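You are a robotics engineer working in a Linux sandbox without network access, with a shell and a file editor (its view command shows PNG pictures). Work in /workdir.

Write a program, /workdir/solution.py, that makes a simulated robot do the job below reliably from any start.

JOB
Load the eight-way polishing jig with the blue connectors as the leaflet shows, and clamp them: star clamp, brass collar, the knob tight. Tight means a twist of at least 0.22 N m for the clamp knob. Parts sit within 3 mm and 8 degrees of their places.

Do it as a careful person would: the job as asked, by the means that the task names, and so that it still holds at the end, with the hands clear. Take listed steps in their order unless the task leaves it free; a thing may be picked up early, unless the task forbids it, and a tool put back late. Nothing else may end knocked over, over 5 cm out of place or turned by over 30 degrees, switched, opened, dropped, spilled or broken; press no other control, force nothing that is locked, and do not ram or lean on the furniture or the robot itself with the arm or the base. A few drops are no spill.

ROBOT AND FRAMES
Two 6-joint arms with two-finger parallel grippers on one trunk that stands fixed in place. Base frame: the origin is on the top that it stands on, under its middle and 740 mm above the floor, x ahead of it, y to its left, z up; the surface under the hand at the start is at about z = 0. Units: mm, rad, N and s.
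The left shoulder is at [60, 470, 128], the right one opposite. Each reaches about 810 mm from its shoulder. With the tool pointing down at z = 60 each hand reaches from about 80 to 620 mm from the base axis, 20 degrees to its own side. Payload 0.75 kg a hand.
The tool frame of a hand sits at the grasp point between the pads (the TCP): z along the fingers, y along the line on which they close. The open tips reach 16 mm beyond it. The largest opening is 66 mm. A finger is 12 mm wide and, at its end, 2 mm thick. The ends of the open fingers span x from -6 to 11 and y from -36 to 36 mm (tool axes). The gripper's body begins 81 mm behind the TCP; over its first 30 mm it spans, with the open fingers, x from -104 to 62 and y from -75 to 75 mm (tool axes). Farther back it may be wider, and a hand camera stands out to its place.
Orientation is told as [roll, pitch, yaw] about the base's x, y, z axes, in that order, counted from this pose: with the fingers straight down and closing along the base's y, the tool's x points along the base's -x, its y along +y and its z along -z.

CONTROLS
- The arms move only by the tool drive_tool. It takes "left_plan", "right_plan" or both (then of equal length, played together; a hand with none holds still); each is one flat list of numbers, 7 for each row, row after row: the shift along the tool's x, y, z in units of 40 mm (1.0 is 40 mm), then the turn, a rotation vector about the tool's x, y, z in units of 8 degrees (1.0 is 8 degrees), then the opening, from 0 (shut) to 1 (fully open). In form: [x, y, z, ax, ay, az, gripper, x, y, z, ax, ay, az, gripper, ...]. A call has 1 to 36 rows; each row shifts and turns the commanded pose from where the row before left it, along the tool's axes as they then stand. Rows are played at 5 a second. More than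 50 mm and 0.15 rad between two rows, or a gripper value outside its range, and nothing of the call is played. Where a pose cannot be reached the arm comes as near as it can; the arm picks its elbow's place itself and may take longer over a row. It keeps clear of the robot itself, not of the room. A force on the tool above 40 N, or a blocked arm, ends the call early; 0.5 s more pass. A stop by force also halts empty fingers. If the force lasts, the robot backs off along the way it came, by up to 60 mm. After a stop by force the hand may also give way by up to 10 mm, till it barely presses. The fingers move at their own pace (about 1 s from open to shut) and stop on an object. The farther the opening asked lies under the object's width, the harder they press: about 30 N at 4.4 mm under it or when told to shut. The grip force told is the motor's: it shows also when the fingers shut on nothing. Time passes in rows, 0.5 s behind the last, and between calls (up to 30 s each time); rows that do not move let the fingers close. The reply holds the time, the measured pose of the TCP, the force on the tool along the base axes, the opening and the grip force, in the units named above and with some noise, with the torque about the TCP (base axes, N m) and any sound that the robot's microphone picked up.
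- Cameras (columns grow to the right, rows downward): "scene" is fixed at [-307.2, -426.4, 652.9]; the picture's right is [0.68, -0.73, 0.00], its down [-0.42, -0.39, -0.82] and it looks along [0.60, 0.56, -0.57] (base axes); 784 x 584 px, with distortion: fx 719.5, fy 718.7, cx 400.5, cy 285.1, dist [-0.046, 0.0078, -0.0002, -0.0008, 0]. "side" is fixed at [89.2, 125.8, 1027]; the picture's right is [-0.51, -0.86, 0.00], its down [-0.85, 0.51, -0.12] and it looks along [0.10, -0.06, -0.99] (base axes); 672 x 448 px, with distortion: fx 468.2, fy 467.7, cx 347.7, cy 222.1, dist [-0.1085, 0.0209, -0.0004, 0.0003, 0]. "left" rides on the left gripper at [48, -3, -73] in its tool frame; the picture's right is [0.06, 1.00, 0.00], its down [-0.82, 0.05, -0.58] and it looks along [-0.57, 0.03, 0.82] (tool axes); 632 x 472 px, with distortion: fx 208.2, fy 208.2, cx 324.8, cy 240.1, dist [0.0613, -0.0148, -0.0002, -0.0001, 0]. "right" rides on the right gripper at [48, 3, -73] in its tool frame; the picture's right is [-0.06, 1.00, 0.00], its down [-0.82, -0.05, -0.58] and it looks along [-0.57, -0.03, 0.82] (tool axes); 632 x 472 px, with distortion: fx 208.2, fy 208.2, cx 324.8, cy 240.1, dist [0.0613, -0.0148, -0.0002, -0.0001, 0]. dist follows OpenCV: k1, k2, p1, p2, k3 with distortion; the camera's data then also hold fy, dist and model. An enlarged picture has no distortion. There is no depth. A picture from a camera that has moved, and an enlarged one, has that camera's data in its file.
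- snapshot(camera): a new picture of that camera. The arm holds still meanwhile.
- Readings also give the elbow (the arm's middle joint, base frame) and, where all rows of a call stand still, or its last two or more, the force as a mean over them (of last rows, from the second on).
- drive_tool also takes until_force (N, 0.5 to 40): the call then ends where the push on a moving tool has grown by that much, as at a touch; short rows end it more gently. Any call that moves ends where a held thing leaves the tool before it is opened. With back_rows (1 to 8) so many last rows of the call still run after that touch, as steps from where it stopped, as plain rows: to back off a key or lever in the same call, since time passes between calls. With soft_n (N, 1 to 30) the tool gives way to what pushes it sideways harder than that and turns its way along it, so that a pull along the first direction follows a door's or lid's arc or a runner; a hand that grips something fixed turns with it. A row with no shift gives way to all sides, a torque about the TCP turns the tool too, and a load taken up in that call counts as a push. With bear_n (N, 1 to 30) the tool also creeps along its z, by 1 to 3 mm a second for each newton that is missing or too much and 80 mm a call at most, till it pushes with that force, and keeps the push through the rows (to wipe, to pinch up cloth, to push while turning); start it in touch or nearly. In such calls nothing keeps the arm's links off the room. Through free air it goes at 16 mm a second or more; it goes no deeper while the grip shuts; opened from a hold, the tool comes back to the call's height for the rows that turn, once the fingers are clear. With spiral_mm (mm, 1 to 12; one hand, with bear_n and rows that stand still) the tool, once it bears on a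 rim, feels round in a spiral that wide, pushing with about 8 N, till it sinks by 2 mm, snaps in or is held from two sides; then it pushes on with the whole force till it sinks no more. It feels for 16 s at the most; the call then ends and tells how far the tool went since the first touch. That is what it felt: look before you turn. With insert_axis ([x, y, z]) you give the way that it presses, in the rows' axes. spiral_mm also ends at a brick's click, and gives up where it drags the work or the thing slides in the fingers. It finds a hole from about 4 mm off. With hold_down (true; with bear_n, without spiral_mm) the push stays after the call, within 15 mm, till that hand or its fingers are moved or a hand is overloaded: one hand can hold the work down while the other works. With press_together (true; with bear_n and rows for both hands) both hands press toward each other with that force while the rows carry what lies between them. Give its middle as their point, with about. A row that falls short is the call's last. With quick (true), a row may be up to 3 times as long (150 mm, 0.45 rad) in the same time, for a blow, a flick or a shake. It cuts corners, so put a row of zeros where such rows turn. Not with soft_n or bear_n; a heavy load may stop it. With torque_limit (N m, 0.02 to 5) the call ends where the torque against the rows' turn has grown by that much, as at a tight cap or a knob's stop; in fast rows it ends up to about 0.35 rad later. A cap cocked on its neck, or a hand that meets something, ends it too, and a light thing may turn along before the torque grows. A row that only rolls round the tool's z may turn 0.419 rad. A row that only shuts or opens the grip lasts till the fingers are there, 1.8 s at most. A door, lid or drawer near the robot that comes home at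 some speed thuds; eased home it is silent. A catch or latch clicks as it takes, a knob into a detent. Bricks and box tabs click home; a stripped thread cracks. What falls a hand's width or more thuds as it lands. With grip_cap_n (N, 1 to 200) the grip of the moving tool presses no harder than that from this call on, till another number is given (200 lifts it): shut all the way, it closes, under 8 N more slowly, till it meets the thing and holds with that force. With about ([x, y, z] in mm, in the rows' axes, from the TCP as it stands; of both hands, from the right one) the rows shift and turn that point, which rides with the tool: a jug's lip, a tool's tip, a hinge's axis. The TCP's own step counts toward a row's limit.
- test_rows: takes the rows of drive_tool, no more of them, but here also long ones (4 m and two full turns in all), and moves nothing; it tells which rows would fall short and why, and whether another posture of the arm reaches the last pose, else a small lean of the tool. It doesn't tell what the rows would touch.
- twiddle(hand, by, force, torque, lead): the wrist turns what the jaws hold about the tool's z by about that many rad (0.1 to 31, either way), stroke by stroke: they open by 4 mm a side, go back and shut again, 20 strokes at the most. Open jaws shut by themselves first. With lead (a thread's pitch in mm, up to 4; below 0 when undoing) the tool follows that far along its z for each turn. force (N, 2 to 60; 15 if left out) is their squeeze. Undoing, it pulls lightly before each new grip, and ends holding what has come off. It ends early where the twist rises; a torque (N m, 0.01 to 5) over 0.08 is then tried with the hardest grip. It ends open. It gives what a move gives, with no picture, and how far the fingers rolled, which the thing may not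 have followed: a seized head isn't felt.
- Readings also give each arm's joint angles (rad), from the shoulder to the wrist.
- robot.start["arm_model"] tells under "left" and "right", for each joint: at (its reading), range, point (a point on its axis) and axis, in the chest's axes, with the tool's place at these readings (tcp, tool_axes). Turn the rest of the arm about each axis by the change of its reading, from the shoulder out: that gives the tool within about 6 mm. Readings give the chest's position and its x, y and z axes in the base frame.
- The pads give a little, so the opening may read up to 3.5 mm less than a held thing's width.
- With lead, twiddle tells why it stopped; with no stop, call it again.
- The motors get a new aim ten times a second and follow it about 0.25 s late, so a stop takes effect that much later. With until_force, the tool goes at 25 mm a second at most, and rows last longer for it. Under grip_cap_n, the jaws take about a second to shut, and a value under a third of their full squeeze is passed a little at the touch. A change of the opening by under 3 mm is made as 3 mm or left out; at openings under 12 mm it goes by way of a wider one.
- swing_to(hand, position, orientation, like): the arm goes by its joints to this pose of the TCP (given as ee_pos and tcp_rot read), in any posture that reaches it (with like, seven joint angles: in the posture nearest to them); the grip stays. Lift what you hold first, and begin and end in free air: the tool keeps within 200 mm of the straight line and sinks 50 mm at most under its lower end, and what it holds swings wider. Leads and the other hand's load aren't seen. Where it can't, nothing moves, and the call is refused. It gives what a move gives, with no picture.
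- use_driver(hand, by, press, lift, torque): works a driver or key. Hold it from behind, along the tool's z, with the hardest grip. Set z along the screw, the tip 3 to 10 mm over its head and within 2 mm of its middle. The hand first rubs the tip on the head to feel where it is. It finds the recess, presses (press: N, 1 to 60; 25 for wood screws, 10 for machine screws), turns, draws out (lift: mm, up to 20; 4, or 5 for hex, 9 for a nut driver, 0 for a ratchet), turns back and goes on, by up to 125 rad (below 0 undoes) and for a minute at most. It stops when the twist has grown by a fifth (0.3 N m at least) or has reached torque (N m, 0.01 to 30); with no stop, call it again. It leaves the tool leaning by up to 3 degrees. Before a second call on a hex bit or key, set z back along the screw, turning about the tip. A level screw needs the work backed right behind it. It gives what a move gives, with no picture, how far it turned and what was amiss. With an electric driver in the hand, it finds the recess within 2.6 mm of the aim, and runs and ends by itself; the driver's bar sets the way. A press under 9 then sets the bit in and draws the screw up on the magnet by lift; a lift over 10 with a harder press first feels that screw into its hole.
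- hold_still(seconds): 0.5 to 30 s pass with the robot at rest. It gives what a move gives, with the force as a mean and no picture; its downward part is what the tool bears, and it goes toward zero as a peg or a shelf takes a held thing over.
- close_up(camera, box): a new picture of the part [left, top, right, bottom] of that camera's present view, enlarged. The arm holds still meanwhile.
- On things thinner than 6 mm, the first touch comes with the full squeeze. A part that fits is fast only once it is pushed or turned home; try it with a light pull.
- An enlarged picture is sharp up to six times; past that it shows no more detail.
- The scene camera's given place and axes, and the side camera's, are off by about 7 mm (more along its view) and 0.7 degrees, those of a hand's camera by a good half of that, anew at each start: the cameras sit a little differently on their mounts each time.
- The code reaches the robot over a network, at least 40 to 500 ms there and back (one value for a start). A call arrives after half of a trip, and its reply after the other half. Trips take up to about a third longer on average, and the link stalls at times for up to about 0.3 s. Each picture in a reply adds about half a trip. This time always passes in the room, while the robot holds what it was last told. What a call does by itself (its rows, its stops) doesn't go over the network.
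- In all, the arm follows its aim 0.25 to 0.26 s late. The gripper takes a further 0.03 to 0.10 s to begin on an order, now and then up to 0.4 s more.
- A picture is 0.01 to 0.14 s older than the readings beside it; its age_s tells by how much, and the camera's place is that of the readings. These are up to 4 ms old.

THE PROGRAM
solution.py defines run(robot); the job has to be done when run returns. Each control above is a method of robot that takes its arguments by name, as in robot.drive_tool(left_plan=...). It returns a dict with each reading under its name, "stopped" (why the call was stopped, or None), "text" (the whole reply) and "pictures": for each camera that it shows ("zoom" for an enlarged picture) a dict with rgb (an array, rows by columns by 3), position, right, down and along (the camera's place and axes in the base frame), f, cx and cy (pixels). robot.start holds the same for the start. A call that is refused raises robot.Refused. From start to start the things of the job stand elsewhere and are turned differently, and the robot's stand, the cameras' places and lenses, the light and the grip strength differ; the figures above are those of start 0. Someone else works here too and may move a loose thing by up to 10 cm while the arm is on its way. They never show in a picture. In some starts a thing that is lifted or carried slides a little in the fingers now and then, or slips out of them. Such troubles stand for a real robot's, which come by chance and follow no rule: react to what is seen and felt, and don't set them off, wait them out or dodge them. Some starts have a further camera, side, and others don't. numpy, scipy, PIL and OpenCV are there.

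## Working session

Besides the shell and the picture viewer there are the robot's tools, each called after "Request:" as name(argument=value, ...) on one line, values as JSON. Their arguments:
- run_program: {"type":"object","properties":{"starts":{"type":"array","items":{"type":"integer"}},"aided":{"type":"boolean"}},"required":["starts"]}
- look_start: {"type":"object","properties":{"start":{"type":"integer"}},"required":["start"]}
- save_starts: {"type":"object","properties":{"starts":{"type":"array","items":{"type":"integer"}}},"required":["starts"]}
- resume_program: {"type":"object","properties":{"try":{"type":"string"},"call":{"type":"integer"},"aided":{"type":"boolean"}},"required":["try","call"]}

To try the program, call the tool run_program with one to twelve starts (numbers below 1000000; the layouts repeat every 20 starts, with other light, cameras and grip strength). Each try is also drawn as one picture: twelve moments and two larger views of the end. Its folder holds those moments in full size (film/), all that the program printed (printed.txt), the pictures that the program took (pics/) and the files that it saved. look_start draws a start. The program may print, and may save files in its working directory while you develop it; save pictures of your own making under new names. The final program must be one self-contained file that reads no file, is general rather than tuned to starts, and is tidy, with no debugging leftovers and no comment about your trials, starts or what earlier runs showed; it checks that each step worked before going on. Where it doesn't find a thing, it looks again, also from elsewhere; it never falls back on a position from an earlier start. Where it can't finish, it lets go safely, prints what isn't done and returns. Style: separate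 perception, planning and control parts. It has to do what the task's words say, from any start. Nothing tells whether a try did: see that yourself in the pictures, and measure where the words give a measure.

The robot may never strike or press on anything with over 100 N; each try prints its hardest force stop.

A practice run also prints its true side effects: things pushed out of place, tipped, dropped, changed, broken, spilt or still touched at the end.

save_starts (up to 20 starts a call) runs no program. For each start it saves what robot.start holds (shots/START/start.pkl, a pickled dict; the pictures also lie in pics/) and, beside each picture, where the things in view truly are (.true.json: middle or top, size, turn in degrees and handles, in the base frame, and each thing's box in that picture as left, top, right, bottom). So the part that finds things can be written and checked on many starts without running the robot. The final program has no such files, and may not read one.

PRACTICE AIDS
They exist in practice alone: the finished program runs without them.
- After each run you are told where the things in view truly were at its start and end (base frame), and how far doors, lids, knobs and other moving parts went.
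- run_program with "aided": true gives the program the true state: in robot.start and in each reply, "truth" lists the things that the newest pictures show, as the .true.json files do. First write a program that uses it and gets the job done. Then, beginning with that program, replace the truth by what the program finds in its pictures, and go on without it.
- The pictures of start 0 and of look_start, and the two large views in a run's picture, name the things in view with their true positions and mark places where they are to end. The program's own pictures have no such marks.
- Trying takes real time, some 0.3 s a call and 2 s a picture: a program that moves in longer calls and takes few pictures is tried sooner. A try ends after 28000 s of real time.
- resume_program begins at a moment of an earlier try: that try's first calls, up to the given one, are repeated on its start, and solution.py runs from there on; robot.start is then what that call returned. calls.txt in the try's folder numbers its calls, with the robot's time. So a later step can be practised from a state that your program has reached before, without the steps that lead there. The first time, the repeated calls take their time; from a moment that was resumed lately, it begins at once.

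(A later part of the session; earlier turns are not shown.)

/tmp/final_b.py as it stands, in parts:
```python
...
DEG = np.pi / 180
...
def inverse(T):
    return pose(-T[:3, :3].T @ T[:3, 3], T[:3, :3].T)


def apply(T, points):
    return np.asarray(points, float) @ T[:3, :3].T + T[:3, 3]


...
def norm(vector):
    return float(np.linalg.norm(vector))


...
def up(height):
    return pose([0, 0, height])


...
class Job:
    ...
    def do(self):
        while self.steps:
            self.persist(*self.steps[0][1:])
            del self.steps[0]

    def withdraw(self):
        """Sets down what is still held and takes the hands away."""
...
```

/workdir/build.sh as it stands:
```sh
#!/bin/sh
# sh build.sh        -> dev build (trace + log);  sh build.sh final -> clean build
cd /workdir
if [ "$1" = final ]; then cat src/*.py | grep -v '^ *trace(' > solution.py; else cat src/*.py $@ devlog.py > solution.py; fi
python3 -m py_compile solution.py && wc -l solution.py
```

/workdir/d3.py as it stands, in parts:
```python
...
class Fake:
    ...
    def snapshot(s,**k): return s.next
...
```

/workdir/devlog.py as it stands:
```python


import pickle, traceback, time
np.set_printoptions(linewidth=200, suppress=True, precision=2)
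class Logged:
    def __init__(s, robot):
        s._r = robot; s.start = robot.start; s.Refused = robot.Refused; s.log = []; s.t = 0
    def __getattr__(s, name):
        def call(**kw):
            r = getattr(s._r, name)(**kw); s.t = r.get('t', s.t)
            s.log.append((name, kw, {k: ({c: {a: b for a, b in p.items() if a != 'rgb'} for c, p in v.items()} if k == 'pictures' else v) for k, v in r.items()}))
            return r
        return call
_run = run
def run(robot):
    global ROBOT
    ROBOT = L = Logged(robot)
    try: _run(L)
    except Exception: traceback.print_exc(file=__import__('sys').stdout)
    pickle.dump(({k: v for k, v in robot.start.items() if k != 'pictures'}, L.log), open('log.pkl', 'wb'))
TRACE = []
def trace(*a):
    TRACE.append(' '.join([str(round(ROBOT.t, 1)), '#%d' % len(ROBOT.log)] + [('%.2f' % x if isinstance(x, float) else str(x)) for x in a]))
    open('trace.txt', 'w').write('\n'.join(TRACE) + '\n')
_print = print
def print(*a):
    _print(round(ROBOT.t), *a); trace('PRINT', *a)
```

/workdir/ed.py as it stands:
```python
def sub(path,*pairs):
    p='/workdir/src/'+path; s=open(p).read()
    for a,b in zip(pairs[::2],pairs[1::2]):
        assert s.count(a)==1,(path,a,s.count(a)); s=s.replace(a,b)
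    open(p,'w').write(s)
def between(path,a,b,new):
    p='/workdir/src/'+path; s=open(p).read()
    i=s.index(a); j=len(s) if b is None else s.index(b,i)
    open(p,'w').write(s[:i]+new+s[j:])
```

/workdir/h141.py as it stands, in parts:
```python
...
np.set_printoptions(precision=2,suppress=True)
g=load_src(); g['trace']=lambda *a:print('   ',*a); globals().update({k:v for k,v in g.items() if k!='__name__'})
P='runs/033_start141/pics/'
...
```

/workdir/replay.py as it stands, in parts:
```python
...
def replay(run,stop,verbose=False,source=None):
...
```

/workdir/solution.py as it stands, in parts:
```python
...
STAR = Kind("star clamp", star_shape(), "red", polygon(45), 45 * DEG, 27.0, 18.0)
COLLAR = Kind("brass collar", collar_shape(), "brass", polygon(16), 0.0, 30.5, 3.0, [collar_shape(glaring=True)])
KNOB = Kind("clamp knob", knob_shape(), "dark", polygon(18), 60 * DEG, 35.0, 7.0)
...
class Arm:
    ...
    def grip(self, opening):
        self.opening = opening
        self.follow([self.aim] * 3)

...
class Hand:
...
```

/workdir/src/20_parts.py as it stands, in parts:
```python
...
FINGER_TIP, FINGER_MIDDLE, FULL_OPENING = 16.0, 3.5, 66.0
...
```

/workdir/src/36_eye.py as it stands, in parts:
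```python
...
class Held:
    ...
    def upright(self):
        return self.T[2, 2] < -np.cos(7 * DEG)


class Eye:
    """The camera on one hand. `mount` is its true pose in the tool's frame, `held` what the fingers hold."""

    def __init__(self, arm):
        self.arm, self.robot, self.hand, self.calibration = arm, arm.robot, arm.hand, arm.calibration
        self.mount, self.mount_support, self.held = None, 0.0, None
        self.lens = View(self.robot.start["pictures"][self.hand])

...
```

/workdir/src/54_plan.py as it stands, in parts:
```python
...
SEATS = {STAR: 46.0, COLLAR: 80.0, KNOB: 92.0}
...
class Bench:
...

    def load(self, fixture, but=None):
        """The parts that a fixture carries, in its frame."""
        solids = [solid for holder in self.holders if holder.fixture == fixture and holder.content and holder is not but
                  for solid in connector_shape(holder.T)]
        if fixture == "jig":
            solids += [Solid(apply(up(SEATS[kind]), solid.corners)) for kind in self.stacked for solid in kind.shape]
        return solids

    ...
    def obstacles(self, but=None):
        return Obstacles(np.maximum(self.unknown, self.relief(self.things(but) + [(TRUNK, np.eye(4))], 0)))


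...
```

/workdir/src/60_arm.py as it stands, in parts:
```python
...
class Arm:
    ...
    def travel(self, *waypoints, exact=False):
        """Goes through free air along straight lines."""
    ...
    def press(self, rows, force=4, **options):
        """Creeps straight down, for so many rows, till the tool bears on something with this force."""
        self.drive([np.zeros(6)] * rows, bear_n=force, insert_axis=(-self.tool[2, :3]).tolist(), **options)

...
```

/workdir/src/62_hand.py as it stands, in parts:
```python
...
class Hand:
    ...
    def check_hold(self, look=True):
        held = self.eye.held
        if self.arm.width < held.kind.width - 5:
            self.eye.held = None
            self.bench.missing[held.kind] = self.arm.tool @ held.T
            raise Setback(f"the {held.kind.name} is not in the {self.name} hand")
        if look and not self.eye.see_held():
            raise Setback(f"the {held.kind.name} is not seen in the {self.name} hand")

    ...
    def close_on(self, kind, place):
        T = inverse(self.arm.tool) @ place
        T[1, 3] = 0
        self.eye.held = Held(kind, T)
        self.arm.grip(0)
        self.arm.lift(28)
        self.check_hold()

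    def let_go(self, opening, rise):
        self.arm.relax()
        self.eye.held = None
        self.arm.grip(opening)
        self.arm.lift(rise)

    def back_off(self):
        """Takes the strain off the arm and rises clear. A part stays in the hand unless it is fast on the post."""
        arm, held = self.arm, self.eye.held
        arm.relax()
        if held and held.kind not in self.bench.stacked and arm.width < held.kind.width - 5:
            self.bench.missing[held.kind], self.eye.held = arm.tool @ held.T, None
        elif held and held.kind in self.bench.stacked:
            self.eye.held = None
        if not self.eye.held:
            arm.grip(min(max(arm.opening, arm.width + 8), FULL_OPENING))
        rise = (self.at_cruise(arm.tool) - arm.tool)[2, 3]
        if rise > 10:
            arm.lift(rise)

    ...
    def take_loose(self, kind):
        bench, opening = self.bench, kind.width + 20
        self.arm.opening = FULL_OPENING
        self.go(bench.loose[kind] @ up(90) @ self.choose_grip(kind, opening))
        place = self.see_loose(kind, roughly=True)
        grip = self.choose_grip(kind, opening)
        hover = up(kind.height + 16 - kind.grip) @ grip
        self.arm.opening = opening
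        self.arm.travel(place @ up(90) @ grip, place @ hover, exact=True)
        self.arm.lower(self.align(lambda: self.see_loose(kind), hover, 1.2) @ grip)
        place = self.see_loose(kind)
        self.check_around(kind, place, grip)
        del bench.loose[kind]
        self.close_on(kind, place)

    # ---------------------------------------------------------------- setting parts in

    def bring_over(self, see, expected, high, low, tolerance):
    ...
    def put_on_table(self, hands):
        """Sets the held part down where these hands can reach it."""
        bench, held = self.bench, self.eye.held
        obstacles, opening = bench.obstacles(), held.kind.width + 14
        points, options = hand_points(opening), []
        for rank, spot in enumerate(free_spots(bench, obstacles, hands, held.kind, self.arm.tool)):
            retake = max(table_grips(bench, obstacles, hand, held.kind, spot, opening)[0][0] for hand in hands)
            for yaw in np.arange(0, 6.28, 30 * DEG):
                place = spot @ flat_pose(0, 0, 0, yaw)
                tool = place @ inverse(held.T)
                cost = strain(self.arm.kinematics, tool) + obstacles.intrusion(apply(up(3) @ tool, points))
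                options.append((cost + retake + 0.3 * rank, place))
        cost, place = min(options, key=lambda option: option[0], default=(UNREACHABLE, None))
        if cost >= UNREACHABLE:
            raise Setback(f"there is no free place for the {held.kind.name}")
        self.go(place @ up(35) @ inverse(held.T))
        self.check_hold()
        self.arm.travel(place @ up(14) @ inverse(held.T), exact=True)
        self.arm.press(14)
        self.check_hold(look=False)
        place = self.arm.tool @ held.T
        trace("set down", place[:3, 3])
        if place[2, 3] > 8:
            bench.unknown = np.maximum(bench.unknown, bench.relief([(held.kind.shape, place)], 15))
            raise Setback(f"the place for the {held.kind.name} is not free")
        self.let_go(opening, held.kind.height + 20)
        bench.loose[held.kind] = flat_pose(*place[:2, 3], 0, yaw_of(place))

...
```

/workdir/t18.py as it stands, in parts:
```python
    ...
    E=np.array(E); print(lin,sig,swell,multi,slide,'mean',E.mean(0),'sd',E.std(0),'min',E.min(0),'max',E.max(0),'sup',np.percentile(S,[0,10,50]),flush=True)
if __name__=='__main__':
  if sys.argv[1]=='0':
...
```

```bash
cd /workdir && python3 - <<'E'
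from ed import *
sub('36_eye.py','''        return self.T[2, 2] < -np.cos(7 * DEG)
''','''        return self.T[2, 2] < -np.cos(7 * DEG)

    @property
    def shallow(self):
        """Whether it has slid more than half way out of the fingers."""
        return FINGER_TIP - apply(self.T, [0, 0, self.kind.height])[2] < 0.45 * (self.kind.height - self.kind.grip)
''')
sub('54_plan.py','''    def load(self, fixture, but=None):
''','''    def lose(self, kind, place):
        """A part has left the fingers at this place. Over the post, that is where it is looked for first."""
        if kind in SEATS and norm((place - self.calibration.place("jig"))[:2, 3]) < 15:
            self.stacked.append(kind)
        else:
            self.missing[kind] = place

    def load(self, fixture, but=None):
''')
sub('62_hand.py','''            self.bench.missing[held.kind] = self.arm.tool @ held.T
''','''            self.bench.lose(held.kind, self.arm.tool @ held.T)
''','''        if held and held.kind not in self.bench.stacked and arm.width < held.kind.width - 5:
            self.bench.missing[held.kind], self.eye.held = arm.tool @ held.T, None
        elif held and held.kind in self.bench.stacked:
            self.eye.held = None
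''','''        if held and held.kind in self.bench.stacked:
            self.eye.held = None
        elif held and arm.width < held.kind.width - 5:
            self.eye.held = None
            self.bench.lose(held.kind, arm.tool @ held.T)
''','''        del bench.loose[kind]
        self.close_on(kind, place)
''','''        del bench.loose[kind]
        self.close_on(kind, place)
        if self.eye.held.shallow:
            self.set_down()
''','''        obstacles, opening = bench.obstacles(), held.kind.width + 14
''','''        obstacles, opening = bench.obstacles(), held.kind.width + 14
''','''        self.arm.press(14)
        self.check_hold(look=False)
        place = self.arm.tool @ held.T
''','''        self.set_down()

    def set_down(self):
        """Lets the held part down onto the table close under it."""
        bench, held = self.bench, self.eye.held
        self.arm.press(14)
        self.check_hold(look=False)
        place = self.arm.tool @ held.T
''','''        self.let_go(opening, held.kind.height + 20)
''','''        self.let_go(held.kind.width + 14, held.kind.height + 20)
''')
E
cat > mkresume.py <<'E'
"""mkresume.py run call -> hook_state.py: makes run() go on from that moment of the try (dev only)."""
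import sys,pickle,io,base64,zlib
from replay import *
run,stop=sys.argv[1],int(sys.argv[2])
g,job,R=replay(run,stop)
names={id(v):k for k,v in g.items() if isinstance(v,(type,g['Kind'])) and (not isinstance(v,type) or v.__module__ in('builtins','__main__',g.get('__name__')))}
class P(pickle.Pickler):
    def persistent_id(s,o):
        if o is R: return 'robot'
        return names.get(id(o))
for h in job.hands.values():
    h.arm.reply={k:v for k,v in h.arm.reply.items() if k!='pictures'}
b=io.BytesIO(); P(b).dump(job)
open('hook_state.py','w').write('''
import pickle, io, base64, zlib
STATE=%r
def run(robot):
    class U(pickle.Unpickler):
        def persistent_load(s,n): return robot if n=='robot' else globals()[n]
    job=U(io.BytesIO(zlib.decompress(base64.b64decode(STATE)))).load()
    try:
        job.do(); print("Done")
    except GiveUp as reason: print("Stopped", reason)
    job.withdraw()
'''%base64.b64encode(zlib.compress(b.getvalue())).decode())
print([s[0] for s in job.steps], len(b.getvalue()))
E
time python3 mkresume.py 038_start143 310; ls -la hook_state.py; cat dev.py | head -40; sed -n 1,70p src/30_view.py
```

```text
['putting on the star clamp', 'putting on the collar', 'screwing the knob tight'] 7999765
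-rw-r--r-- 1 agent agent 2012213 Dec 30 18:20 hook_state.py
import json,cv2,numpy as np,glob,os,pickle
def load_src(*names):
    g={}
    for f in sorted(glob.glob('/workdir/src/*.py')):
        if not names or any(os.path.basename(f).startswith(n) for n in names):
            exec(compile(open(f).read(),f,'exec'),g)
    return g
def loadpic(path):
    path=path.replace('.png','')
    j=json.load(open(path+'.json'))
    p={k:(np.array(v) if isinstance(v,list) else v) for k,v in j.items()}
    p['rgb']=cv2.imread(path+'.png')[:,:,::-1].copy()
    return p
def overlay(g,view,items,name=None,k=1,screens=(),crop=None):
    im=cv2.resize(view.rgb[:,:,::-1].astype(np.uint8),None,fx=k,fy=k,interpolation=cv2.INTER_CUBIC)
    for n,(solids,T) in enumerate(items):
        o=g['Outline'](view,solids,T,screens,spacing=4.0)
        for a in o.pixels: cv2.circle(im,tuple(np.round(((a+.5)*k-.5)*8).astype(int)),7,[(255,0,255),(0,255,255),(0,255,0),(0,128,255)][n%4],-1,cv2.LINE_AA,3)
    if crop: im=im[crop[1]*k:crop[3]*k,crop[0]*k:crop[2]*k]
    if name: cv2.imwrite(name,im)
    return im
def load_log(run):
    start,log=pickle.load(open(f'/workdir/runs/{run}/log.pkl','rb'))
    files=[f for f in sorted(glob.glob(f'/workdir/runs/{run}/pics/*.png'),key=lambda f:int(os.path.basename(f).split('_')[0])) if not os.path.basename(f).startswith('000')]
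    n=sum(len(r.get('pictures') or {}) for _,_,r in log);files=files[len(files)-n:];i=0
    class Pic(dict):
        def __missing__(s,k):
            if k=='rgb': return cv2.imread(s['file'])[:,:,::-1].copy()
            raise KeyError(k)
    for name,kw,r in log:
        for c in list(r.get('pictures') or {}):
            r['pictures'][c]=Pic(r['pictures'][c],file=files[i]);i+=1
    start['pictures']={c:loadpic(f'/workdir/start0/pics/000_{c}') for c in('left','right')}
    for c in start['pictures']:
        f=f'/workdir/runs/{run}/pics/000_{c}'
        if os.path.exists(f+'.json'): start['pictures'][c]=loadpic(f)
        else:
            p=[r['pictures'][c] for _,_,r in log if c in (r.get('pictures') or {})]
            if p: start['pictures'][c]=p[0]
    return start,log


# ======================================================================================
# Perception: pictures, and fitting the outline of a model to them
# ======================================================================================

class View:
    """One picture with its lens. `told` is the camera's pose as the robot gives it."""

    def __init__(self, picture):
        self.rgb = np.asarray(picture["rgb"], np.float32)
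        self.height, self.width = self.rgb.shape[:2]
        self.focal = np.array([picture["f"], picture.get("fy") or picture["f"]], float)
        self.centre = np.array([picture["cx"], picture["cy"]], float)
        dist = picture.get("dist")
        self.dist = np.zeros(5) if dist is None else np.asarray(dist, float)
        axes = np.column_stack([picture["right"], picture["down"], picture["along"]])
        self.told = pose(picture["position"], Rotation.from_matrix(axes).as_matrix())
        self.channels = {}

    def project(self, points):
        """Pixels of points given in the camera's axes."""
        depth = np.maximum(points[:, 2], 1e-3)
        x, y = np.clip(points[:, 0] / depth, -9, 9), np.clip(points[:, 1] / depth, -9, 9)
        k1, k2, p1, p2, k3 = self.dist
        r2 = np.minimum(x * x + y * y, 4.0)
        gain = 1 + r2 * (k1 + r2 * (k2 + r2 * k3))
        u = x * gain + 2 * p1 * x * y + p2 * (r2 + 2 * x * x)
        v = y * gain + p1 * (r2 + 2 * y * y) + 2 * p2 * x * y
        return np.c_[u, v] * self.focal + self.centre

    def rays(self, pixels):
        """Directions, in the camera's axes and of depth 1, through these pixels."""
        pixels = np.asarray(pixels, float).reshape(-1, 2)
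        rays = np.c_[(pixels - self.centre) / self.focal, np.ones(len(pixels))]
        for _ in range(8):
            rays[:, :2] += (pixels - self.project(rays)) / self.focal
        return rays

    def inside(self, pixels, border=2.0):
        return ((pixels[:, 0] > border) & (pixels[:, 0] < self.width - 1 - border)
                & (pixels[:, 1] > border) & (pixels[:, 1] < self.height - 1 - border))

    def channel(self, tone):
        """A picture in which things of this tone are bright."""
        if tone not in self.channels:
            r, g, b = cv2.split(cv2.GaussianBlur(self.rgb, (0, 0), 0.6))
            grey = (r + g + b) / 3
            self.channels[tone] = {
                "light": lambda: grey,
                "dark": lambda: -grey,
                "blue": lambda: 2.5 * (b - r),
                "red": lambda: 160 * (r - g) / (grey + 50),
                "brass": lambda: 200 * (np.minimum(r, 1.25 * g - 0.25 * r) - b) / (grey + 50),
            }[tone]()
        return self.channels[tone]


def sample(image, pixels):
    pixels = np.asarray(pixels, np.float32)
    rows = pixels.reshape(len(pixels), -1, 2)
    values = cv2.remap(image, rows[..., 0], rows[..., 1], cv2.INTER_LINEAR, borderMode=cv2.BORDER_REPLICATE)
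    return values.reshape(pixels.shape[:-1] + image.shape[2:])
real	0m28.499s
user	0m30.231s
sys	0m0.376s
```

```bash
cd /workdir && python3 - <<'E'
s=open('mkresume.py').read()
s=s.replace("b=io.BytesIO()","for h in job.hands.values(): h.eye.lens.rgb=None; h.eye.lens.channels={}\nb=io.BytesIO()")
open('mkresume.py','w').write(s)
E
python3 mkresume.py 038_start143 310; ls -la hook_state.py
cat > hook_drop2.py <<'E'

DROP = {STAR: 1, COLLAR: 1, KNOB: 1}   # 1: on arrival, 2: aligned high, 3: aligned low
_align = Hand.align
def align(self, see, goal, tolerance):
    h = self.eye.held
    def drop():
        del DROP[h.kind]; self.arm.grip(self.arm.width + 8); self.arm.grip(0)
        r = self.arm.robot.snapshot(camera="scene")
        print("HOOK dropped", h.kind.name, [(x["name"], x["centre"], x.get("tilt")) for x in r.get("truth", []) if x["name"][:4] == h.kind.name[:4]])
        self.check_hold()
    if h and DROP.get(h.kind) == 1: drop()
    frame = _align(self, see, goal, tolerance)
    if h and DROP.get(h.kind) == (2 if tolerance == 2.0 else 3): drop()
    return frame
Hand.align = align
E
sed -i 's/^DROP = .*#/DROP = {STAR: 2, COLLAR: 2, KNOB: 2}   #/' hook_drop2.py
sh build.sh hook_drop2.py hook_state.py
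```

```text
['putting on the star clamp', 'putting on the collar', 'screwing the knob tight'] 840369
-rw-r--r-- 1 agent agent 91961 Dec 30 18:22 hook_state.py
1970 solution.py
```

Request:
resume_program(try="038_start143", call=310, aided=true)

```text
start 143: the program ran to its end; ended at 1178 s after 266 calls; force stops 0; side effects: none; picture: runs/039_start143/film.png
truly, at the start (base frame, mm): unpolished connector middle [190.0, 379.0, 36.0], turned -90.0 degrees; unpolished connector middle [190.0, 347.0, 36.0], turned -90.0 degrees; unpolished connector middle [190.0, 283.0, 36.0], turned -90.0 degrees; unpolished connector middle [190.0, 251.0, 36.0], turned -90.0 degrees; unpolished connector middle [190.0, -51.0, 36.0], turned -90.0 degrees; unpolished connector middle [190.0, -115.0, 36.0], turned -90.0 degrees; unpolished connector middle [190.0, -147.0, 36.0], turned -90.0 degrees; unpolished connector middle [190.0, -179.0, 36.0], turned -90.0 degrees; star clamp middle [315.0, 236.0, 17.0], turned -152.0 degrees; brass collar middle [63.0, -189.0, 6.0], turned -80.0 degrees; clamp knob middle [347.0, -131.0, 10.0], turned 103.0 degrees; unpolished connector middle [190.0, -83.0, 36.0], turned -90.0 degrees; eight-way polishing jig middle [255.0, 100.0, 56.0], turned -90.0 degrees; leaflet middle [551.0, 86.0, 133.0], turned -91.0 degrees; unpolished connector middle [190.0, 315.0, 36.0], turned -90.0 degrees; scrap tray middle [260.0, -360.0, 18.0], turned -90.0 degrees
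truly, at the end (base frame, mm): unpolished connector middle [291.0, 99.0, 48.0], turned -91.0 degrees; unpolished connector middle [281.0, 125.0, 48.0], turned -47.0 degrees; unpolished connector middle [256.0, 136.0, 48.0], turned -2.0 degrees; unpolished connector middle [231.0, 126.0, 48.0], turned -137.0 degrees; unpolished connector middle [219.0, 101.0, 48.0], turned -92.0 degrees; unpolished connector middle [229.0, 75.0, 48.0], turned -47.0 degrees; unpolished connector middle [253.0, 64.0, 48.0], turned -2.0 degrees; unpolished connector middle [280.0, 74.0, 48.0], turned 43.0 degrees; star clamp middle [255.0, 100.0, 63.0], turned 178.0 degrees; brass collar middle [255.0, 100.0, 86.0], turned -126.0 degrees; clamp knob middle [255.0, 100.0, 102.0], turned -101.0 degrees; brass thumb nut middle [255.0, -500.0, 53.0], turned -90.0 degrees; guide pulley middle [255.0, -542.0, 23.0], turned -90.0 degrees; bridge bar middle [255.0, -600.0, 41.0], turned -90.0 degrees; capstan roller middle [255.0, -600.0, 23.0], turned -90.0 degrees; guide head plate middle [255.0, -600.0, 27.0], turned -90.0 degrees
696 HOOK dropped star clamp [('star clamp', [255.0, 100.0, 63.0], 0)]
696 Setback: the star clamp is not in the left hand
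791 HOOK dropped brass collar [('brass collar', [256.0, 100.0, 86.0], 0), ('brass thumb nut', [255.0, -500.0, 53.0], 0)]
791 Setback: the brass collar is not in the left hand
885 HOOK dropped clamp knob [('clamp knob', [145.0, 54.0, 10.0], 0)]
885 Setback: the clamp knob is not in the left hand
910 Setback: the clamp knob is not on the post
1166 The knob took a twist of 0.37 N m.
1166 Done
```

```bash
cd /workdir && grep -n -A12 "HOOK" runs/039_start143/trace.txt | cut -c1-170 | head -70
cat > hook_shallow.py <<'E'

HIGH = {STAR: 11, COLLAR: 6, KNOB: 8}
_take, _close = Hand.take_loose, Hand.close_on
def take(self, kind):
    global UNDO
    UNDO = HIGH.pop(kind, 0); kind.grip += UNDO
    _take(self, kind)
def close(self, kind, place):
    kind.grip -= UNDO
    _close(self, kind, place)
    print("HOOK shallow", kind.name, UNDO, self.eye.held.shallow)
Hand.take_loose, Hand.close_on = take, close
E
sed -i 's/^DROP = .*#/DROP = {STAR: 1, COLLAR: 1, KNOB: 3}   #/' hook_drop2.py
sh build.sh hook_drop2.py hook_shallow.py hook_state.py
```

```text
28:696.0 #36 PRINT HOOK dropped star clamp [('star clamp', [255.0, 100.0, 63.0], 0)]
29-696.0 #36 PRINT Setback: the star clamp is not in the left hand
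30-699.7 #39 sight jig 0.77 219 [0.69 0.84 0.19]
31-699.7 #40 sits star clamp 0.90 330 [ 0.98 -0.24 -0.33] [-0.02  0.05 -0.46]
32-699.7 #40 fetch brass collar {'right': np.float64(15.463837787752949), 'left': np.float64(45.45885331089432)} ['left']
33-705.4 #42 grip brass collar 0.46 180.00 0.00
34-713.5 #44 loose brass collar True 0.93 164 [  63.9  -187.24   -0.54   -0.     -0.     -0.03]
35-713.5 #45 grip brass collar 0.47 178.26 0.00
36-717.9 #47 loose brass collar False 0.88 38 [  64.   -187.57   -0.99    0.      0.     -0.04]
37-717.9 #47 align [ 0.25 -2.48 -3.11] [0.74 0.05 0.57]
38-721.0 #49 loose brass collar False 0.89 40 [  64.09 -187.75   -1.43    0.      0.     -0.04]
39-721.0 #49 align [ 0.49 -0.35 -0.37] [-0.29 -0.11 -0.17]
40-724.7 #51 loose brass collar False 0.96 67 [  64.23 -187.5    -1.01    0.      0.     -0.02]
--
59:790.8 #81 PRINT HOOK dropped brass collar [('brass collar', [256.0, 100.0, 86.0], 0), ('brass thumb nut', [255.0, -500.0, 53.0], 0)]
60-790.8 #81 PRINT Setback: the brass collar is not in the left hand
61-794.5 #84 sight jig 0.78 222 [0.42 0.13 0.08]
62-794.5 #85 sits brass collar 0.64 96 [ 2.32 -1.1   0.52] [-0.1  -0.21 -1.13]
63-794.5 #85 fetch clamp knob {'right': np.float64(15.114490790352594), 'left': 10000.0} ['left']
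64-800.6 #87 grip clamp knob 0.11 -107.87 0.00
65-805.6 #89 loose clamp knob True 0.97 148 [ 348.45 -126.09    0.17   -0.      0.      0.23]
66-805.6 #90 grip clamp knob 0.12 -107.03 0.00
67-810.1 #92 loose clamp knob False 1.00 66 [ 348.62 -124.86   -0.17   -0.     -0.      0.23]
68-810.1 #92 align [-1.01  2.31  2.37] [-0.1  -0.09  0.06]
69-813.3 #94 loose clamp knob False 1.00 64 [ 347.99 -125.52   -0.52   -0.      0.      0.23]
70-813.3 #94 align [0.16 0.09 0.12] [ 0.13 -0.23 -0.11]
71-817.1 #96 loose clamp knob False 1.00 68 [ 347.76 -124.88   -0.92   -0.      0.      0.23]
--
92:884.8 #126 PRINT HOOK dropped clamp knob [('clamp knob', [145.0, 54.0, 10.0], 0)]
93-884.8 #126 PRINT Setback: the clamp knob is not in the left hand
94-888.5 #129 sight jig 0.93 268 [ 0.55 -0.09 -0.27]
95-888.5 #130 sits clamp knob 0.28 41 [ 1.89  0.19 -1.94] [-0.03 -0.1  53.05]
96-895.8 #132 sight jig 0.78 226 [ 0.09  0.57 -0.25]
97-895.8 #133 sits clamp knob 0.28 41 [1.55 0.03 1.22] [-0.03 -0.11 -5.55]
98-902.1 #135 sight jig 0.83 254 [ 0.64 -0.3   0.43]
99-902.1 #136 sits clamp knob 0.33 50 [-0.87  0.32 -1.3 ] [-0.   -0.    4.46]
100-909.5 #138 sight jig 0.89 246 [ 0.33  0.2  -0.35]
101-909.5 #139 sits clamp knob 0.23 34 [-0.16  3.02 -4.8 ] [0.15 0.01 4.19]
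102-909.5 #139 PRINT Setback: the clamp knob is not on the post
103-917.2 #143 candidates clamp knob [(0.21, [303.0, 159.0]), (0.19, [146.0, 438.0])]
104-920.5 #145 candidates clamp knob [(0.21, [303.0, 159.0]), (0.19, [146.0, 438.0]), (0.18, [306.0, 161.0]), (0.14, [310.0, 61.0])]
1982 solution.py
```

Request:
resume_program(try="038_start143", call=310, aided=true)

```text
start 143: the program ran to its end; ended at 1158 s after 248 calls; force stops 0; side effects: none; picture: runs/040_start143/film.png
truly, at the start (base frame, mm): unpolished connector middle [190.0, 379.0, 36.0], turned -90.0 degrees; unpolished connector middle [190.0, 347.0, 36.0], turned -90.0 degrees; unpolished connector middle [190.0, 283.0, 36.0], turned -90.0 degrees; unpolished connector middle [190.0, 251.0, 36.0], turned -90.0 degrees; unpolished connector middle [190.0, -51.0, 36.0], turned -90.0 degrees; unpolished connector middle [190.0, -115.0, 36.0], turned -90.0 degrees; unpolished connector middle [190.0, -147.0, 36.0], turned -90.0 degrees; unpolished connector middle [190.0, -179.0, 36.0], turned -90.0 degrees; star clamp middle [315.0, 236.0, 17.0], turned -152.0 degrees; brass collar middle [63.0, -189.0, 6.0], turned -80.0 degrees; clamp knob middle [347.0, -131.0, 10.0], turned 103.0 degrees; unpolished connector middle [190.0, -83.0, 36.0], turned -90.0 degrees; eight-way polishing jig middle [255.0, 100.0, 56.0], turned -90.0 degrees; leaflet middle [551.0, 86.0, 133.0], turned -91.0 degrees; unpolished connector middle [190.0, 315.0, 36.0], turned -90.0 degrees; scrap tray middle [260.0, -360.0, 18.0], turned -90.0 degrees
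truly, at the end (base frame, mm): unpolished connector middle [291.0, 99.0, 48.0], turned -91.0 degrees; unpolished connector middle [281.0, 125.0, 48.0], turned -47.0 degrees; unpolished connector middle [256.0, 136.0, 48.0], turned -2.0 degrees; unpolished connector middle [230.0, 126.0, 48.0], turned -137.0 degrees; unpolished connector middle [219.0, 101.0, 48.0], turned -92.0 degrees; unpolished connector middle [229.0, 76.0, 48.0], turned -47.0 degrees; unpolished connector middle [254.0, 64.0, 48.0], turned -2.0 degrees; unpolished connector middle [280.0, 74.0, 48.0], turned 43.0 degrees; star clamp middle [255.0, 100.0, 63.0], turned 178.0 degrees; brass collar middle [255.0, 100.0, 86.0], turned -58.0 degrees; clamp knob middle [255.0, 100.0, 102.0], turned -67.0 degrees; brass thumb nut middle [255.0, -500.0, 53.0], turned -90.0 degrees; guide pulley middle [255.0, -542.0, 23.0], turned -90.0 degrees; bridge bar middle [255.0, -600.0, 41.0], turned -90.0 degrees; capstan roller middle [255.0, -600.0, 23.0], turned -90.0 degrees; guide head plate middle [255.0, -600.0, 27.0], turned -90.0 degrees
653 HOOK shallow star clamp 11 True
658 Setback: the place for the star clamp is not free
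673 HOOK dropped star clamp [('star clamp', [256.0, 100.0, 63.0], 0)]
673 Setback: the star clamp is not in the left hand
710 HOOK shallow brass collar 6 True
714 Setback: the place for the brass collar is not free
765 HOOK shallow brass collar 0 False
768 Setback: the left arm was stopped in row 4 (left hand): the held thing left the tool; the commanded pose is now the measured one
810 HOOK shallow brass collar 0 False
820 HOOK dropped brass collar [('brass collar', [255.0, 100.0, 86.0], 0), ('brass thumb nut', [255.0, -500.0, 53.0], 0)]
820 Setback: the brass collar is not in the left hand
852 HOOK shallow clamp knob 8 False
897 HOOK shallow clamp knob 0 False
914 HOOK dropped clamp knob [('clamp knob', [255.0, 100.0, 109.0], 0)]
1146 The knob took a twist of 0.31 N m.
1146 Done
```

```bash
cd /workdir; cut -c1-170 runs/040_start143/trace.txt | sed -n 1,95p
```

```text
0 #0 fetch star clamp {'right': 10015.0, 'left': np.float64(0.016656118231310347)} ['left']
0 #1 grip star clamp 0.02 134.32 0.00
637.2 #3 loose star clamp True 1.00 345 [310.5  242.38  -0.72  -0.     0.01  -0.28]
637.2 #4 grip star clamp 0.02 134.03 0.00
641.3 #6 loose star clamp False 0.92 167 [309.65 241.96  -0.8   -0.     0.01  -0.28]
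641.3 #6 align [-1.22 -1.61  1.47] [0.12 0.08 0.04]
644.5 #8 loose star clamp False 0.94 174 [309.49 241.89  -1.    -0.     0.01  -0.28]
644.5 #8 align [0.07 0.71 0.  ] [ 0.   -0.26 -0.21]
647.8 #10 loose star clamp False 0.95 185 [309.17 242.22  -1.15  -0.     0.02  -0.28]
647.8 #10 around star clamp [0.3  0.32 1.15]
653.2 #13 held star clamp 0.90 313 [-0.29 -0.24  0.18 -0.    0.02 -0.02]
653.2 #13 PRINT HOOK shallow star clamp 11 True
657.8 #14 set down [315.18 237.37  14.84]
657.8 #14 PRINT Setback: the place for the star clamp is not free
668.6 #18 held star clamp 0.91 319 [-0.28 -0.26  0.33 -0.    0.02 -0.02]
673.1 #21 PRINT HOOK dropped star clamp [('star clamp', [256.0, 100.0, 63.0], 0)]
673.1 #21 PRINT Setback: the star clamp is not in the left hand
676.8 #24 sight jig 0.79 225 [ 0.67 -0.44  0.19]
676.8 #25 sits star clamp 0.89 345 [ 1.3  -0.17 -0.44] [ 0.01 -0.05 -0.45]
676.8 #25 fetch brass collar {'right': np.float64(15.463837787752949), 'left': np.float64(45.45885331089432)} ['left']
682.5 #27 grip brass collar 0.46 180.00 0.00
690.4 #29 loose brass collar True 0.95 167 [  63.42 -187.27   -0.62   -0.     -0.     -0.01]
690.4 #30 grip brass collar 0.47 179.24 0.00
694.8 #32 loose brass collar False 0.81 35 [  63.99 -187.7    -0.87    0.      0.     -0.01]
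694.8 #32 align [ 0.01 -2.53 -2.85] [ 0.5  -0.02 -0.17]
698.0 #34 loose brass collar False 0.87 39 [  64.06 -187.34   -1.23    0.      0.      0.01]
698.0 #34 align [ 1.6   0.21 -0.41] [ 0.1  -0.12 -1.08]
701.1 #36 loose brass collar False 0.80 37 [  63.69 -187.07   -1.27    0.      0.      0.02]
701.1 #36 align [0.41 1.09 0.25] [ 0.09  0.11 -1.02]
704.3 #38 loose brass collar False 0.89 62 [  64.73 -187.43   -1.01    0.      0.      0.04]
704.3 #38 around brass collar [-0.02  0.65  0.57]
709.7 #41 held brass collar 0.88 101 [-0.34  0.12  1.07 -0.    0.02  0.  ]
709.7 #41 PRINT HOOK shallow brass collar 6 True
714.3 #42 set down [  64.62 -180.85   15.25]
714.3 #42 PRINT Setback: the place for the brass collar is not free
726.1 #46 held brass collar 0.89 102 [-0.36  0.11  1.06 -0.01  0.02  0.  ]
733.1 #48 set down [151.27  19.43  -0.08]
738.8 #51 fetch brass collar {'right': np.float64(16.480130011575692), 'left': np.float64(1.561019355360611)} ['left']
745.6 #53 grip brass collar 1.56 89.76 0.00
751.4 #55 loose brass collar True 0.95 166 [151.65  18.63   0.47   0.    -0.     0.01]
751.4 #56 grip brass collar 1.51 90.67 0.00
755.8 #58 loose brass collar False 0.74 64 [151.08  18.82   0.17   0.     0.     0.01]
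755.8 #58 align [-0.81 -0.32 -0.07] [-0.02 -0.01 -0.05]
759.4 #60 loose brass collar False 0.81 70 [151.1   18.84   0.08  -0.    -0.     0.06]
759.4 #60 around brass collar [ 0.83 -0.04 -0.46]
764.8 #63 held brass collar 0.74 116 [ 0.01 -0.32  1.82 -0.03 -0.01  0.  ]
764.8 #63 PRINT HOOK shallow brass collar 0 False
767.7 #64 PRINT Setback: the left arm was stopped in row 4 (left hand): the held thing left the tool; the commanded pose is now the measured one
777.5 #69 candidates brass collar [(0.55, [157.0, 24.0])]
777.5 #69 fetch brass collar {'right': np.float64(16.47604295874465), 'left': np.float64(1.6419596243795616)} ['left']
777.5 #70 grip brass collar 1.64 75.00 0.00
784.7 #72 loose brass collar True 0.92 165 [157.07  23.65   0.45   0.     0.     0.  ]
784.7 #73 grip brass collar 1.60 75.16 0.00
788.7 #75 loose brass collar False 0.73 62 [156.35  24.09  -0.08   0.     0.     0.01]
788.7 #75 align [-1.26 -0.69  0.85] [ 0.02  0.06 -0.18]
791.9 #77 loose brass collar False 0.72 63 [156.06  24.75  -0.29   0.     0.    -0.02]
791.9 #77 align [ 1.26  0.81 -0.71] [ 0.02 -0.06  1.6 ]
795.1 #79 loose brass collar False 0.78 68 [156.08  23.96  -0.16   0.     0.    -0.04]
795.1 #79 align [ 0.54  1.02 -1.02] [ 0.04 -0.01  2.05]
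798.3 #81 loose brass collar False 0.74 63 [156.2   24.44  -0.43   0.     0.    -0.08]
798.3 #81 align [-0.36 -0.52  0.05] [ 0.1  -0.12  3.2 ]
801.5 #83 loose brass collar False 0.71 62 [156.17  23.62  -0.28  -0.     0.    -0.07]
801.5 #83 align [ 0.1 -0.6  0.2] [0.06 0.11 1.57]
805.0 #85 loose brass collar False 0.87 73 [155.89  24.19  -0.01  -0.    -0.    -0.08]
805.0 #85 around brass collar [ 0.41 -0.88 -0.3 ]
810.4 #88 held brass collar 0.76 118 [ 0.01 -0.08  1.46 -0.04 -0.01  0.01]
810.4 #88 PRINT HOOK shallow brass collar 0 False
816.0 #90 held brass collar 0.77 118 [-0.18 -0.55  0.33 -0.06  0.01  0.01]
820.5 #93 PRINT HOOK dropped brass collar [('brass collar', [255.0, 100.0, 86.0], 0), ('brass thumb nut', [255.0, -500.0, 53.0], 0)]
820.5 #93 PRINT Setback: the brass collar is not in the left hand
824.2 #96 sight jig 0.75 216 [ 0.34 -0.25  0.37]
824.2 #97 sits brass collar 0.85 141 [ 0.84  0.06 -1.17] [-0.05 -0.02 -0.8 ]
824.2 #97 fetch clamp knob {'right': np.float64(15.114490790352594), 'left': 10000.0} ['left']
830.2 #99 grip clamp knob 0.04 -137.87 0.00
835.2 #101 loose clamp knob True 0.89 136 [ 347.93 -125.64   -0.05   -0.      0.      0.23]
835.2 #102 grip clamp knob 0.04 -136.78 0.00
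839.7 #104 loose clamp knob False 0.97 67 [ 347.63 -125.4    -0.63   -0.      0.      0.24]
839.7 #104 align [-0.92  1.95  3.35] [-0.03 -0.27 -0.8 ]
842.8 #106 loose clamp knob False 0.99 68 [ 348.01 -124.89   -0.69   -0.     -0.      0.23]
842.8 #106 align [-0.56  0.23 -0.88] [-0.13 -0.14  0.39]
846.2 #108 loose clamp knob False 0.94 65 [ 348.16 -124.67   -0.74   -0.     -0.      0.24]
846.2 #108 around clamp knob [ 0.17 -1.39  0.5 ]
851.5 #111 held clamp knob 0.85 123 [ 0.38  0.3   1.35 -0.   -0.01 -0.  ]
851.5 #111 PRINT HOOK shallow clamp knob 8 False
857.0 #113 held clamp knob 0.75 110 [ 0.4   0.27  1.37 -0.01 -0.01 -0.  ]
863.9 #115 set down [260.24 -12.2   -0.27]
869.8 #118 fetch clamp knob {'right': np.float64(15.323218125863661), 'left': np.float64(0.11313359625033113)} ['left']
874.7 #120 grip clamp knob 0.11 119.89 0.00
880.5 #122 loose clamp knob True 0.82 126 [260.66 -12.42   0.32   0.     0.     1.56]
880.5 #123 grip clamp knob 0.04 119.66 0.00
884.5 #125 loose clamp knob False 0.79 55 [260.79 -12.52   0.68  -0.    -0.     1.57]
884.5 #125 align [-1.2  -0.49 -1.16] [ 0.15 -0.02 -0.17]
887.7 #127 loose clamp knob False 0.77 53 [260.22 -11.85   0.48   0.    -0.     1.57]
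887.7 #127 align [0.6  0.99 0.74] [-0.21 -0.24  0.18]
891.4 #129 loose clamp knob False 0.65 49 [260.14 -11.78  -0.33   0.     0.     1.57]
```

```bash
cd /workdir && python3 - <<'E'
import pickle,numpy as np
np.set_printoptions(linewidth=200,suppress=True,precision=1)
start,log=pickle.load(open('runs/040_start143/log.pkl','rb'))
for i,(n,kw,r) in enumerate(log[:100],1):
    if n in('drive_tool','swing_to'):
        h='left' if ('left_plan' in kw or kw.get('hand')=='left') else 'right'
        o={k:v for k,v in kw.items() if k in('bear_n',)}
        rows=len(kw.get(h+'_plan',[]))//7
        print(i,n[:5],h,rows,o,round(r['t'],1),np.array(r[h+'_ee_pos']),np.array(r[h+'_force']),r[h+'_gripper_width'],(r['stopped'] or '')[:70])
E
```

```text
2 drive left 12 {} 637.2 [310.5 227.4 133.4] [ 5.  -6.5  2.6] 66.0 
5 drive left 8 {} 641.3 [313.9 228.8  67.6] [ 1.3 -0.6  5. ] 47.0 
7 drive left 7 {} 644.5 [312.4 226.5  69. ] [ 2.  -1.7  5.4] 47.0 
9 drive left 8 {} 647.8 [313.5 227.1  49.3] [ 1.  -1.3  4.3] 47.0 
11 drive left 3 {} 650.6 [313.9 227.3  48.9] [ 2.5 -1.2  7.9] 26.1 
12 drive left 8 {} 653.2 [313.2 228.3  76.5] [ 1.1 -1.9 -8.5] 26.1 
14 drive left 14 {'bear_n': 4} 657.8 [317.8 223.8  64.8] [ 1.4 -0.4  4. ] 26.1 
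15 swing left 0 {} 659.0 [317.8 224.   64.7] [ 0.6  0.2 -2.3] 26.1 
16 drive left 23 {} 664.6 [315.8 223.3 180.3] [ 2.5 -0.7 -7.5] 26.1 
17 drive left 15 {} 668.6 [247.3  90.6 175.6] [0.2 0.4 2.8] 26.1 
19 drive left 3 {} 671.1 [247.3  90.8 175.1] [-1.   1.3  1.8] 34.1 
20 drive left 3 {} 673.1 [247.7  90.8 174.8] [-0.9  1.   1. ] 0.0 
22 swing left 0 {} 675.0 [247.8  90.9 174.7] [ 2.3 -2.7  0.9] 0.0 
23 drive left 3 {} 676.8 [247.8  90.9 174.7] [ 1.3 -2.5  1.1] 8.0 
26 drive left 15 {} 682.5 [269.6 469.1 217.8] [ 2.1 -0.5 -4.9] 8.0 
28 drive right 31 {} 690.4 [  72.4 -195.   115.7] [ 0.5 -0.1  5.1] 65.7 
31 drive right 10 {} 694.8 [  72.8 -193.    46.6] [-1.   1.2  5.5] 50.7 
33 drive right 7 {} 698.0 [  71.4 -195.3   44.2] [0.2 1.6 5.7] 50.7 
35 drive right 7 {} 701.1 [  72.6 -195.8   43.2] [-1.3  0.5  4.1] 50.7 
37 drive right 7 {} 704.3 [  73.  -194.4   25.2] [0.5 0.1 5.5] 50.7 
39 drive right 3 {} 707.1 [  73.  -194.7   24.7] [0.6 1.8 6.3] 30.2 
40 drive right 8 {} 709.7 [  73.7 -194.4   53.8] [ 0.6  0.7 -8.4] 30.2 
42 drive right 14 {'bear_n': 4} 714.3 [  73.5 -189.4   40.3] [-0.1  0.8  4.8] 30.2 
43 swing right 0 {} 715.5 [  73.8 -189.7   40.2] [ 0.5 -0.5 -2.3] 30.2 
44 drive right 23 {} 721.1 [  75.3 -190.1  155.8] [-0.2  1.  -7.2] 30.2 
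45 drive right 15 {} 726.1 [157.1   9.7  56.3] [-0.2  2.2  4. ] 30.2 
47 drive right 7 {} 729.3 [160.5   9.7  35.9] [-1.4 -1.1  2.4] 30.2 
48 drive right 14 {'bear_n': 4} 733.1 [160.7  10.3  24.8] [1.7 5.  8.7] 30.2 
49 swing right 0 {} 734.3 [160.7  10.2  24.8] [ 1.4  6.4 -0.6] 30.2 
50 drive right 3 {} 736.0 [160.7  10.1  24.8] [ 1.6  5.1 -0.6] 44.3 
51 drive right 9 {} 738.8 [161.3  10.8  57.2] [ 0.6  4.5 -6.5] 44.3 
52 drive right 28 {} 745.6 [ 251.8 -484.6  215.7] [-4.8  0.5 -4.5] 44.3 
54 drive left 21 {} 751.4 [143.1   7.4 112.8] [ 0.2 -1.3  4.5] 65.6 
57 drive left 10 {} 755.8 [144.7   4.9  50. ] [ 0.1 -1.9  4.4] 50.6 
59 drive left 9 {} 759.4 [145.    4.5  24.7] [ 0.7 -2.5  5.2] 50.6 
61 drive left 3 {} 762.2 [145.3   4.9  23.6] [0.1 0.8 5.2] 30.5 
62 drive left 8 {} 764.8 [145.7   4.3  51.5] [ 2.1 -5.8 -6.6] 30.5 
64 drive left 16 {} 767.7 [145.1   7.6 131.4] [-1.5  6.8 -3.2] 0.0 stopped in row 4 (left hand): the held thing left the tool; the comman
65 swing left 0 {} 768.9 [144.9   7.8 131.2] [-1.1  8.4 -3.5] 0.0 
66 drive left 3 {} 770.7 [144.7   7.4 131.3] [ 0.4 -5.   1.1] 8.0 
67 drive left 7 {} 773.1 [145.4   7.7 151.5] [ 1.5 -3.7 -6.9] 8.0 
68 drive left 17 {} 777.5 [160.7  19.6 300.5] [ -4.3  18.5 -12.4] 65.6 
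71 drive left 22 {} 784.7 [148.4  12.2 112.1] [ 0.5 -1.7  5.4] 65.6 
74 drive left 8 {} 788.7 [149.6  11.1  48.8] [-1.1  3.1  1.7] 50.6 
76 drive left 7 {} 791.9 [147.    9.6  50.3] [-0.1 -2.   4. ] 50.6 
78 drive left 7 {} 795.1 [147.6   9.2  50.3] [-1.3 -2.   4.9] 50.6 
80 drive left 7 {} 798.3 [148.3  10.9  49.7] [-0.7 -1.6  5.1] 50.6 
82 drive left 7 {} 801.5 [148.   10.7  49. ] [ 0.7 -1.8  4. ] 50.6 
84 drive left 9 {} 805.0 [148.5   9.3  24.5] [-0.5 -2.1  5.6] 50.6 
86 drive left 3 {} 807.8 [148.8   9.4  24. ] [ 1.  -3.1  6. ] 31.0 
87 drive left 8 {} 810.4 [149.2  10.5  50. ] [ 0.4 -2.3 -7.5] 31.0 
89 drive left 19 {} 816.0 [250.6  89.7 146.5] [-1.7  3.   1.4] 30.7 
91 drive left 3 {} 818.6 [250.7  89.9 146. ] [0.7 0.6 2.6] 38.7 
92 drive left 3 {} 820.5 [250.5  90.1 146.2] [-1.   2.3  0.6] 0.0 
94 swing left 0 {} 822.4 [250.5  90.2 146.1] [ 2.4 -5.8  1.9] 0.0 
95 drive left 3 {} 824.2 [250.5  90.3 146.1] [ 2.8 -4.8  1.6] 8.0 
98 drive left 16 {} 830.2 [268.8 470.5 217.1] [ 1.4 -1.2 -5.9] 8.0 
100 drive right 17 {} 835.2 [ 347.8 -135.9  117.5] [0.9 1.  4.6] 66.0 
```

```bash
cd /workdir && python3 - <<'E'
from ed import *
sub('62_hand.py','''        self.arm.travel(place @ up(14) @ inverse(held.T), exact=True)
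        self.set_down()

    def set_down(self):
        """Lets the held part down onto the table close under it."""
        bench, held = self.bench, self.eye.held
''','''        self.set_down(place)

    def set_down(self, place):
        """Lets the held part down onto this place on the table, from close above it."""
        bench, held = self.bench, self.eye.held
        self.arm.travel(place @ up(14) @ inverse(held.T), exact=True)
''','''            self.set_down()
''','''            self.set_down(place)
''')
E
sed -n '/def put_on_table/,/def set_aside/p' src/62_hand.py; sed -i 's/KNOB: 8}/KNOB: 9}/' hook_shallow.py; sh build.sh hook_shallow.py hook_state.py; grep -h "held blue" runs/038_start143/trace.txt | awk '{print $6}' | sort -n | head -5; grep -c slid runs/0*/trace.txt | grep -v ":0"
```

```text
    def put_on_table(self, hands):
        """Sets the held part down where these hands can reach it."""
        bench, held = self.bench, self.eye.held
        obstacles, opening = bench.obstacles(), held.kind.width + 14
        points, options = hand_points(opening), []
        for rank, spot in enumerate(free_spots(bench, obstacles, hands, held.kind, self.arm.tool)):
            retake = max(table_grips(bench, obstacles, hand, held.kind, spot, opening)[0][0] for hand in hands)
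            for yaw in np.arange(0, 6.28, 30 * DEG):
                place = spot @ flat_pose(0, 0, 0, yaw)
                tool = place @ inverse(held.T)
                cost = strain(self.arm.kinematics, tool) + obstacles.intrusion(apply(up(3) @ tool, points))
                options.append((cost + retake + 0.3 * rank, place))
        cost, place = min(options, key=lambda option: option[0], default=(UNREACHABLE, None))
        if cost >= UNREACHABLE:
            raise Setback(f"there is no free place for the {held.kind.name}")
        self.go(place @ up(35) @ inverse(held.T))
        self.check_hold()
        self.set_down(place)

    def set_down(self, place):
        """Lets the held part down onto this place on the table, from close above it."""
        bench, held = self.bench, self.eye.held
        self.arm.travel(place @ up(14) @ inverse(held.T), exact=True)
        self.arm.press(14)
        self.check_hold(look=False)
        place = self.arm.tool @ held.T
        trace("set down", place[:3, 3])
        if place[2, 3] > 8:
            bench.unknown = np.maximum(bench.unknown, bench.relief([(held.kind.shape, place)], 15))
            raise Setback(f"the place for the {held.kind.name} is not free")
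        self.let_go(held.kind.width + 14, held.kind.height + 20)
        bench.loose[held.kind] = flat_pose(*place[:2, 3], 0, yaw_of(place))

    def set_aside(self):
1967 solution.py
0.53
0.54
0.55
0.56
0.60
runs/024_start41/trace.txt:2
runs/024_start74/trace.txt:4
runs/027_start63/trace.txt:3
runs/027_start68/trace.txt:2
runs/027_start69/trace.txt:2
runs/027_start71/trace.txt:3
runs/027_start72/trace.txt:1
runs/027_start77/trace.txt:3
runs/028_start80/trace.txt:7
runs/028_start82/trace.txt:2
runs/028_start84/trace.txt:8
runs/028_start85/trace.txt:13
runs/028_start86/trace.txt:3
runs/028_start87/trace.txt:3
runs/028_start93/trace.txt:3
runs/028_start95/trace.txt:8
runs/028_start96/trace.txt:9
runs/028_start98/trace.txt:5
runs/028_start99/trace.txt:10
runs/029_start100/trace.txt:4
runs/029_start106/trace.txt:2
runs/030_start101/trace.txt:1
runs/030_start110/trace.txt:1
runs/032_start131/trace.txt:5
runs/032_start86/trace.txt:2
runs/034_start131/trace.txt:4
runs/034_start141/trace.txt:2
runs/038_start140/trace.txt:3
runs/038_start143/trace.txt:1
runs/038_start145/trace.txt:6
runs/038_start159/trace.txt:6
runs/039_start143/trace.txt:6
runs/040_start143/trace.txt:4
```

Request:
resume_program(try="038_start143", call=310, aided=true)

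```text
start 143: the program ran to its end; ended at 1147 s after 242 calls; force stops 0; side effects: none; picture: runs/041_start143/film.png
truly, at the start (base frame, mm): unpolished connector middle [190.0, 379.0, 36.0], turned -90.0 degrees; unpolished connector middle [190.0, 347.0, 36.0], turned -90.0 degrees; unpolished connector middle [190.0, 283.0, 36.0], turned -90.0 degrees; unpolished connector middle [190.0, 251.0, 36.0], turned -90.0 degrees; unpolished connector middle [190.0, -51.0, 36.0], turned -90.0 degrees; unpolished connector middle [190.0, -115.0, 36.0], turned -90.0 degrees; unpolished connector middle [190.0, -147.0, 36.0], turned -90.0 degrees; unpolished connector middle [190.0, -179.0, 36.0], turned -90.0 degrees; star clamp middle [315.0, 236.0, 17.0], turned -152.0 degrees; brass collar middle [63.0, -189.0, 6.0], turned -80.0 degrees; clamp knob middle [347.0, -131.0, 10.0], turned 103.0 degrees; unpolished connector middle [190.0, -83.0, 36.0], turned -90.0 degrees; eight-way polishing jig middle [255.0, 100.0, 56.0], turned -90.0 degrees; leaflet middle [551.0, 86.0, 133.0], turned -91.0 degrees; unpolished connector middle [190.0, 315.0, 36.0], turned -90.0 degrees; scrap tray middle [260.0, -360.0, 18.0], turned -90.0 degrees
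truly, at the end (base frame, mm): unpolished connector middle [291.0, 98.0, 48.0], turned -93.0 degrees; unpolished connector middle [281.0, 124.0, 48.0], turned -47.0 degrees; unpolished connector middle [257.0, 136.0, 48.0], turned -2.0 degrees; unpolished connector middle [231.0, 127.0, 48.0], turned -137.0 degrees; unpolished connector middle [219.0, 103.0, 48.0], turned -93.0 degrees; unpolished connector middle [228.0, 76.0, 48.0], turned -46.0 degrees; unpolished connector middle [253.0, 64.0, 48.0], turned -1.0 degrees; unpolished connector middle [278.0, 73.0, 48.0], turned 42.0 degrees; star clamp middle [255.0, 100.0, 63.0], turned 176.0 degrees; brass collar middle [255.0, 100.0, 86.0], turned -129.0 degrees; clamp knob middle [255.0, 100.0, 102.0], turned -79.0 degrees; brass thumb nut middle [255.0, -500.0, 53.0], turned -90.0 degrees; guide pulley middle [255.0, -542.0, 23.0], turned -90.0 degrees; bridge bar middle [255.0, -600.0, 41.0], turned -90.0 degrees; capstan roller middle [255.0, -600.0, 23.0], turned -90.0 degrees; guide head plate middle [255.0, -600.0, 27.0], turned -90.0 degrees
654 HOOK shallow star clamp 11 True
687 HOOK shallow star clamp 0 False
754 HOOK shallow brass collar 6 False
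807 HOOK shallow brass collar 0 False
858 HOOK shallow clamp knob 9 False
900 HOOK shallow clamp knob 0 False
1136 The knob took a twist of 0.32 N m.
1136 Done
```

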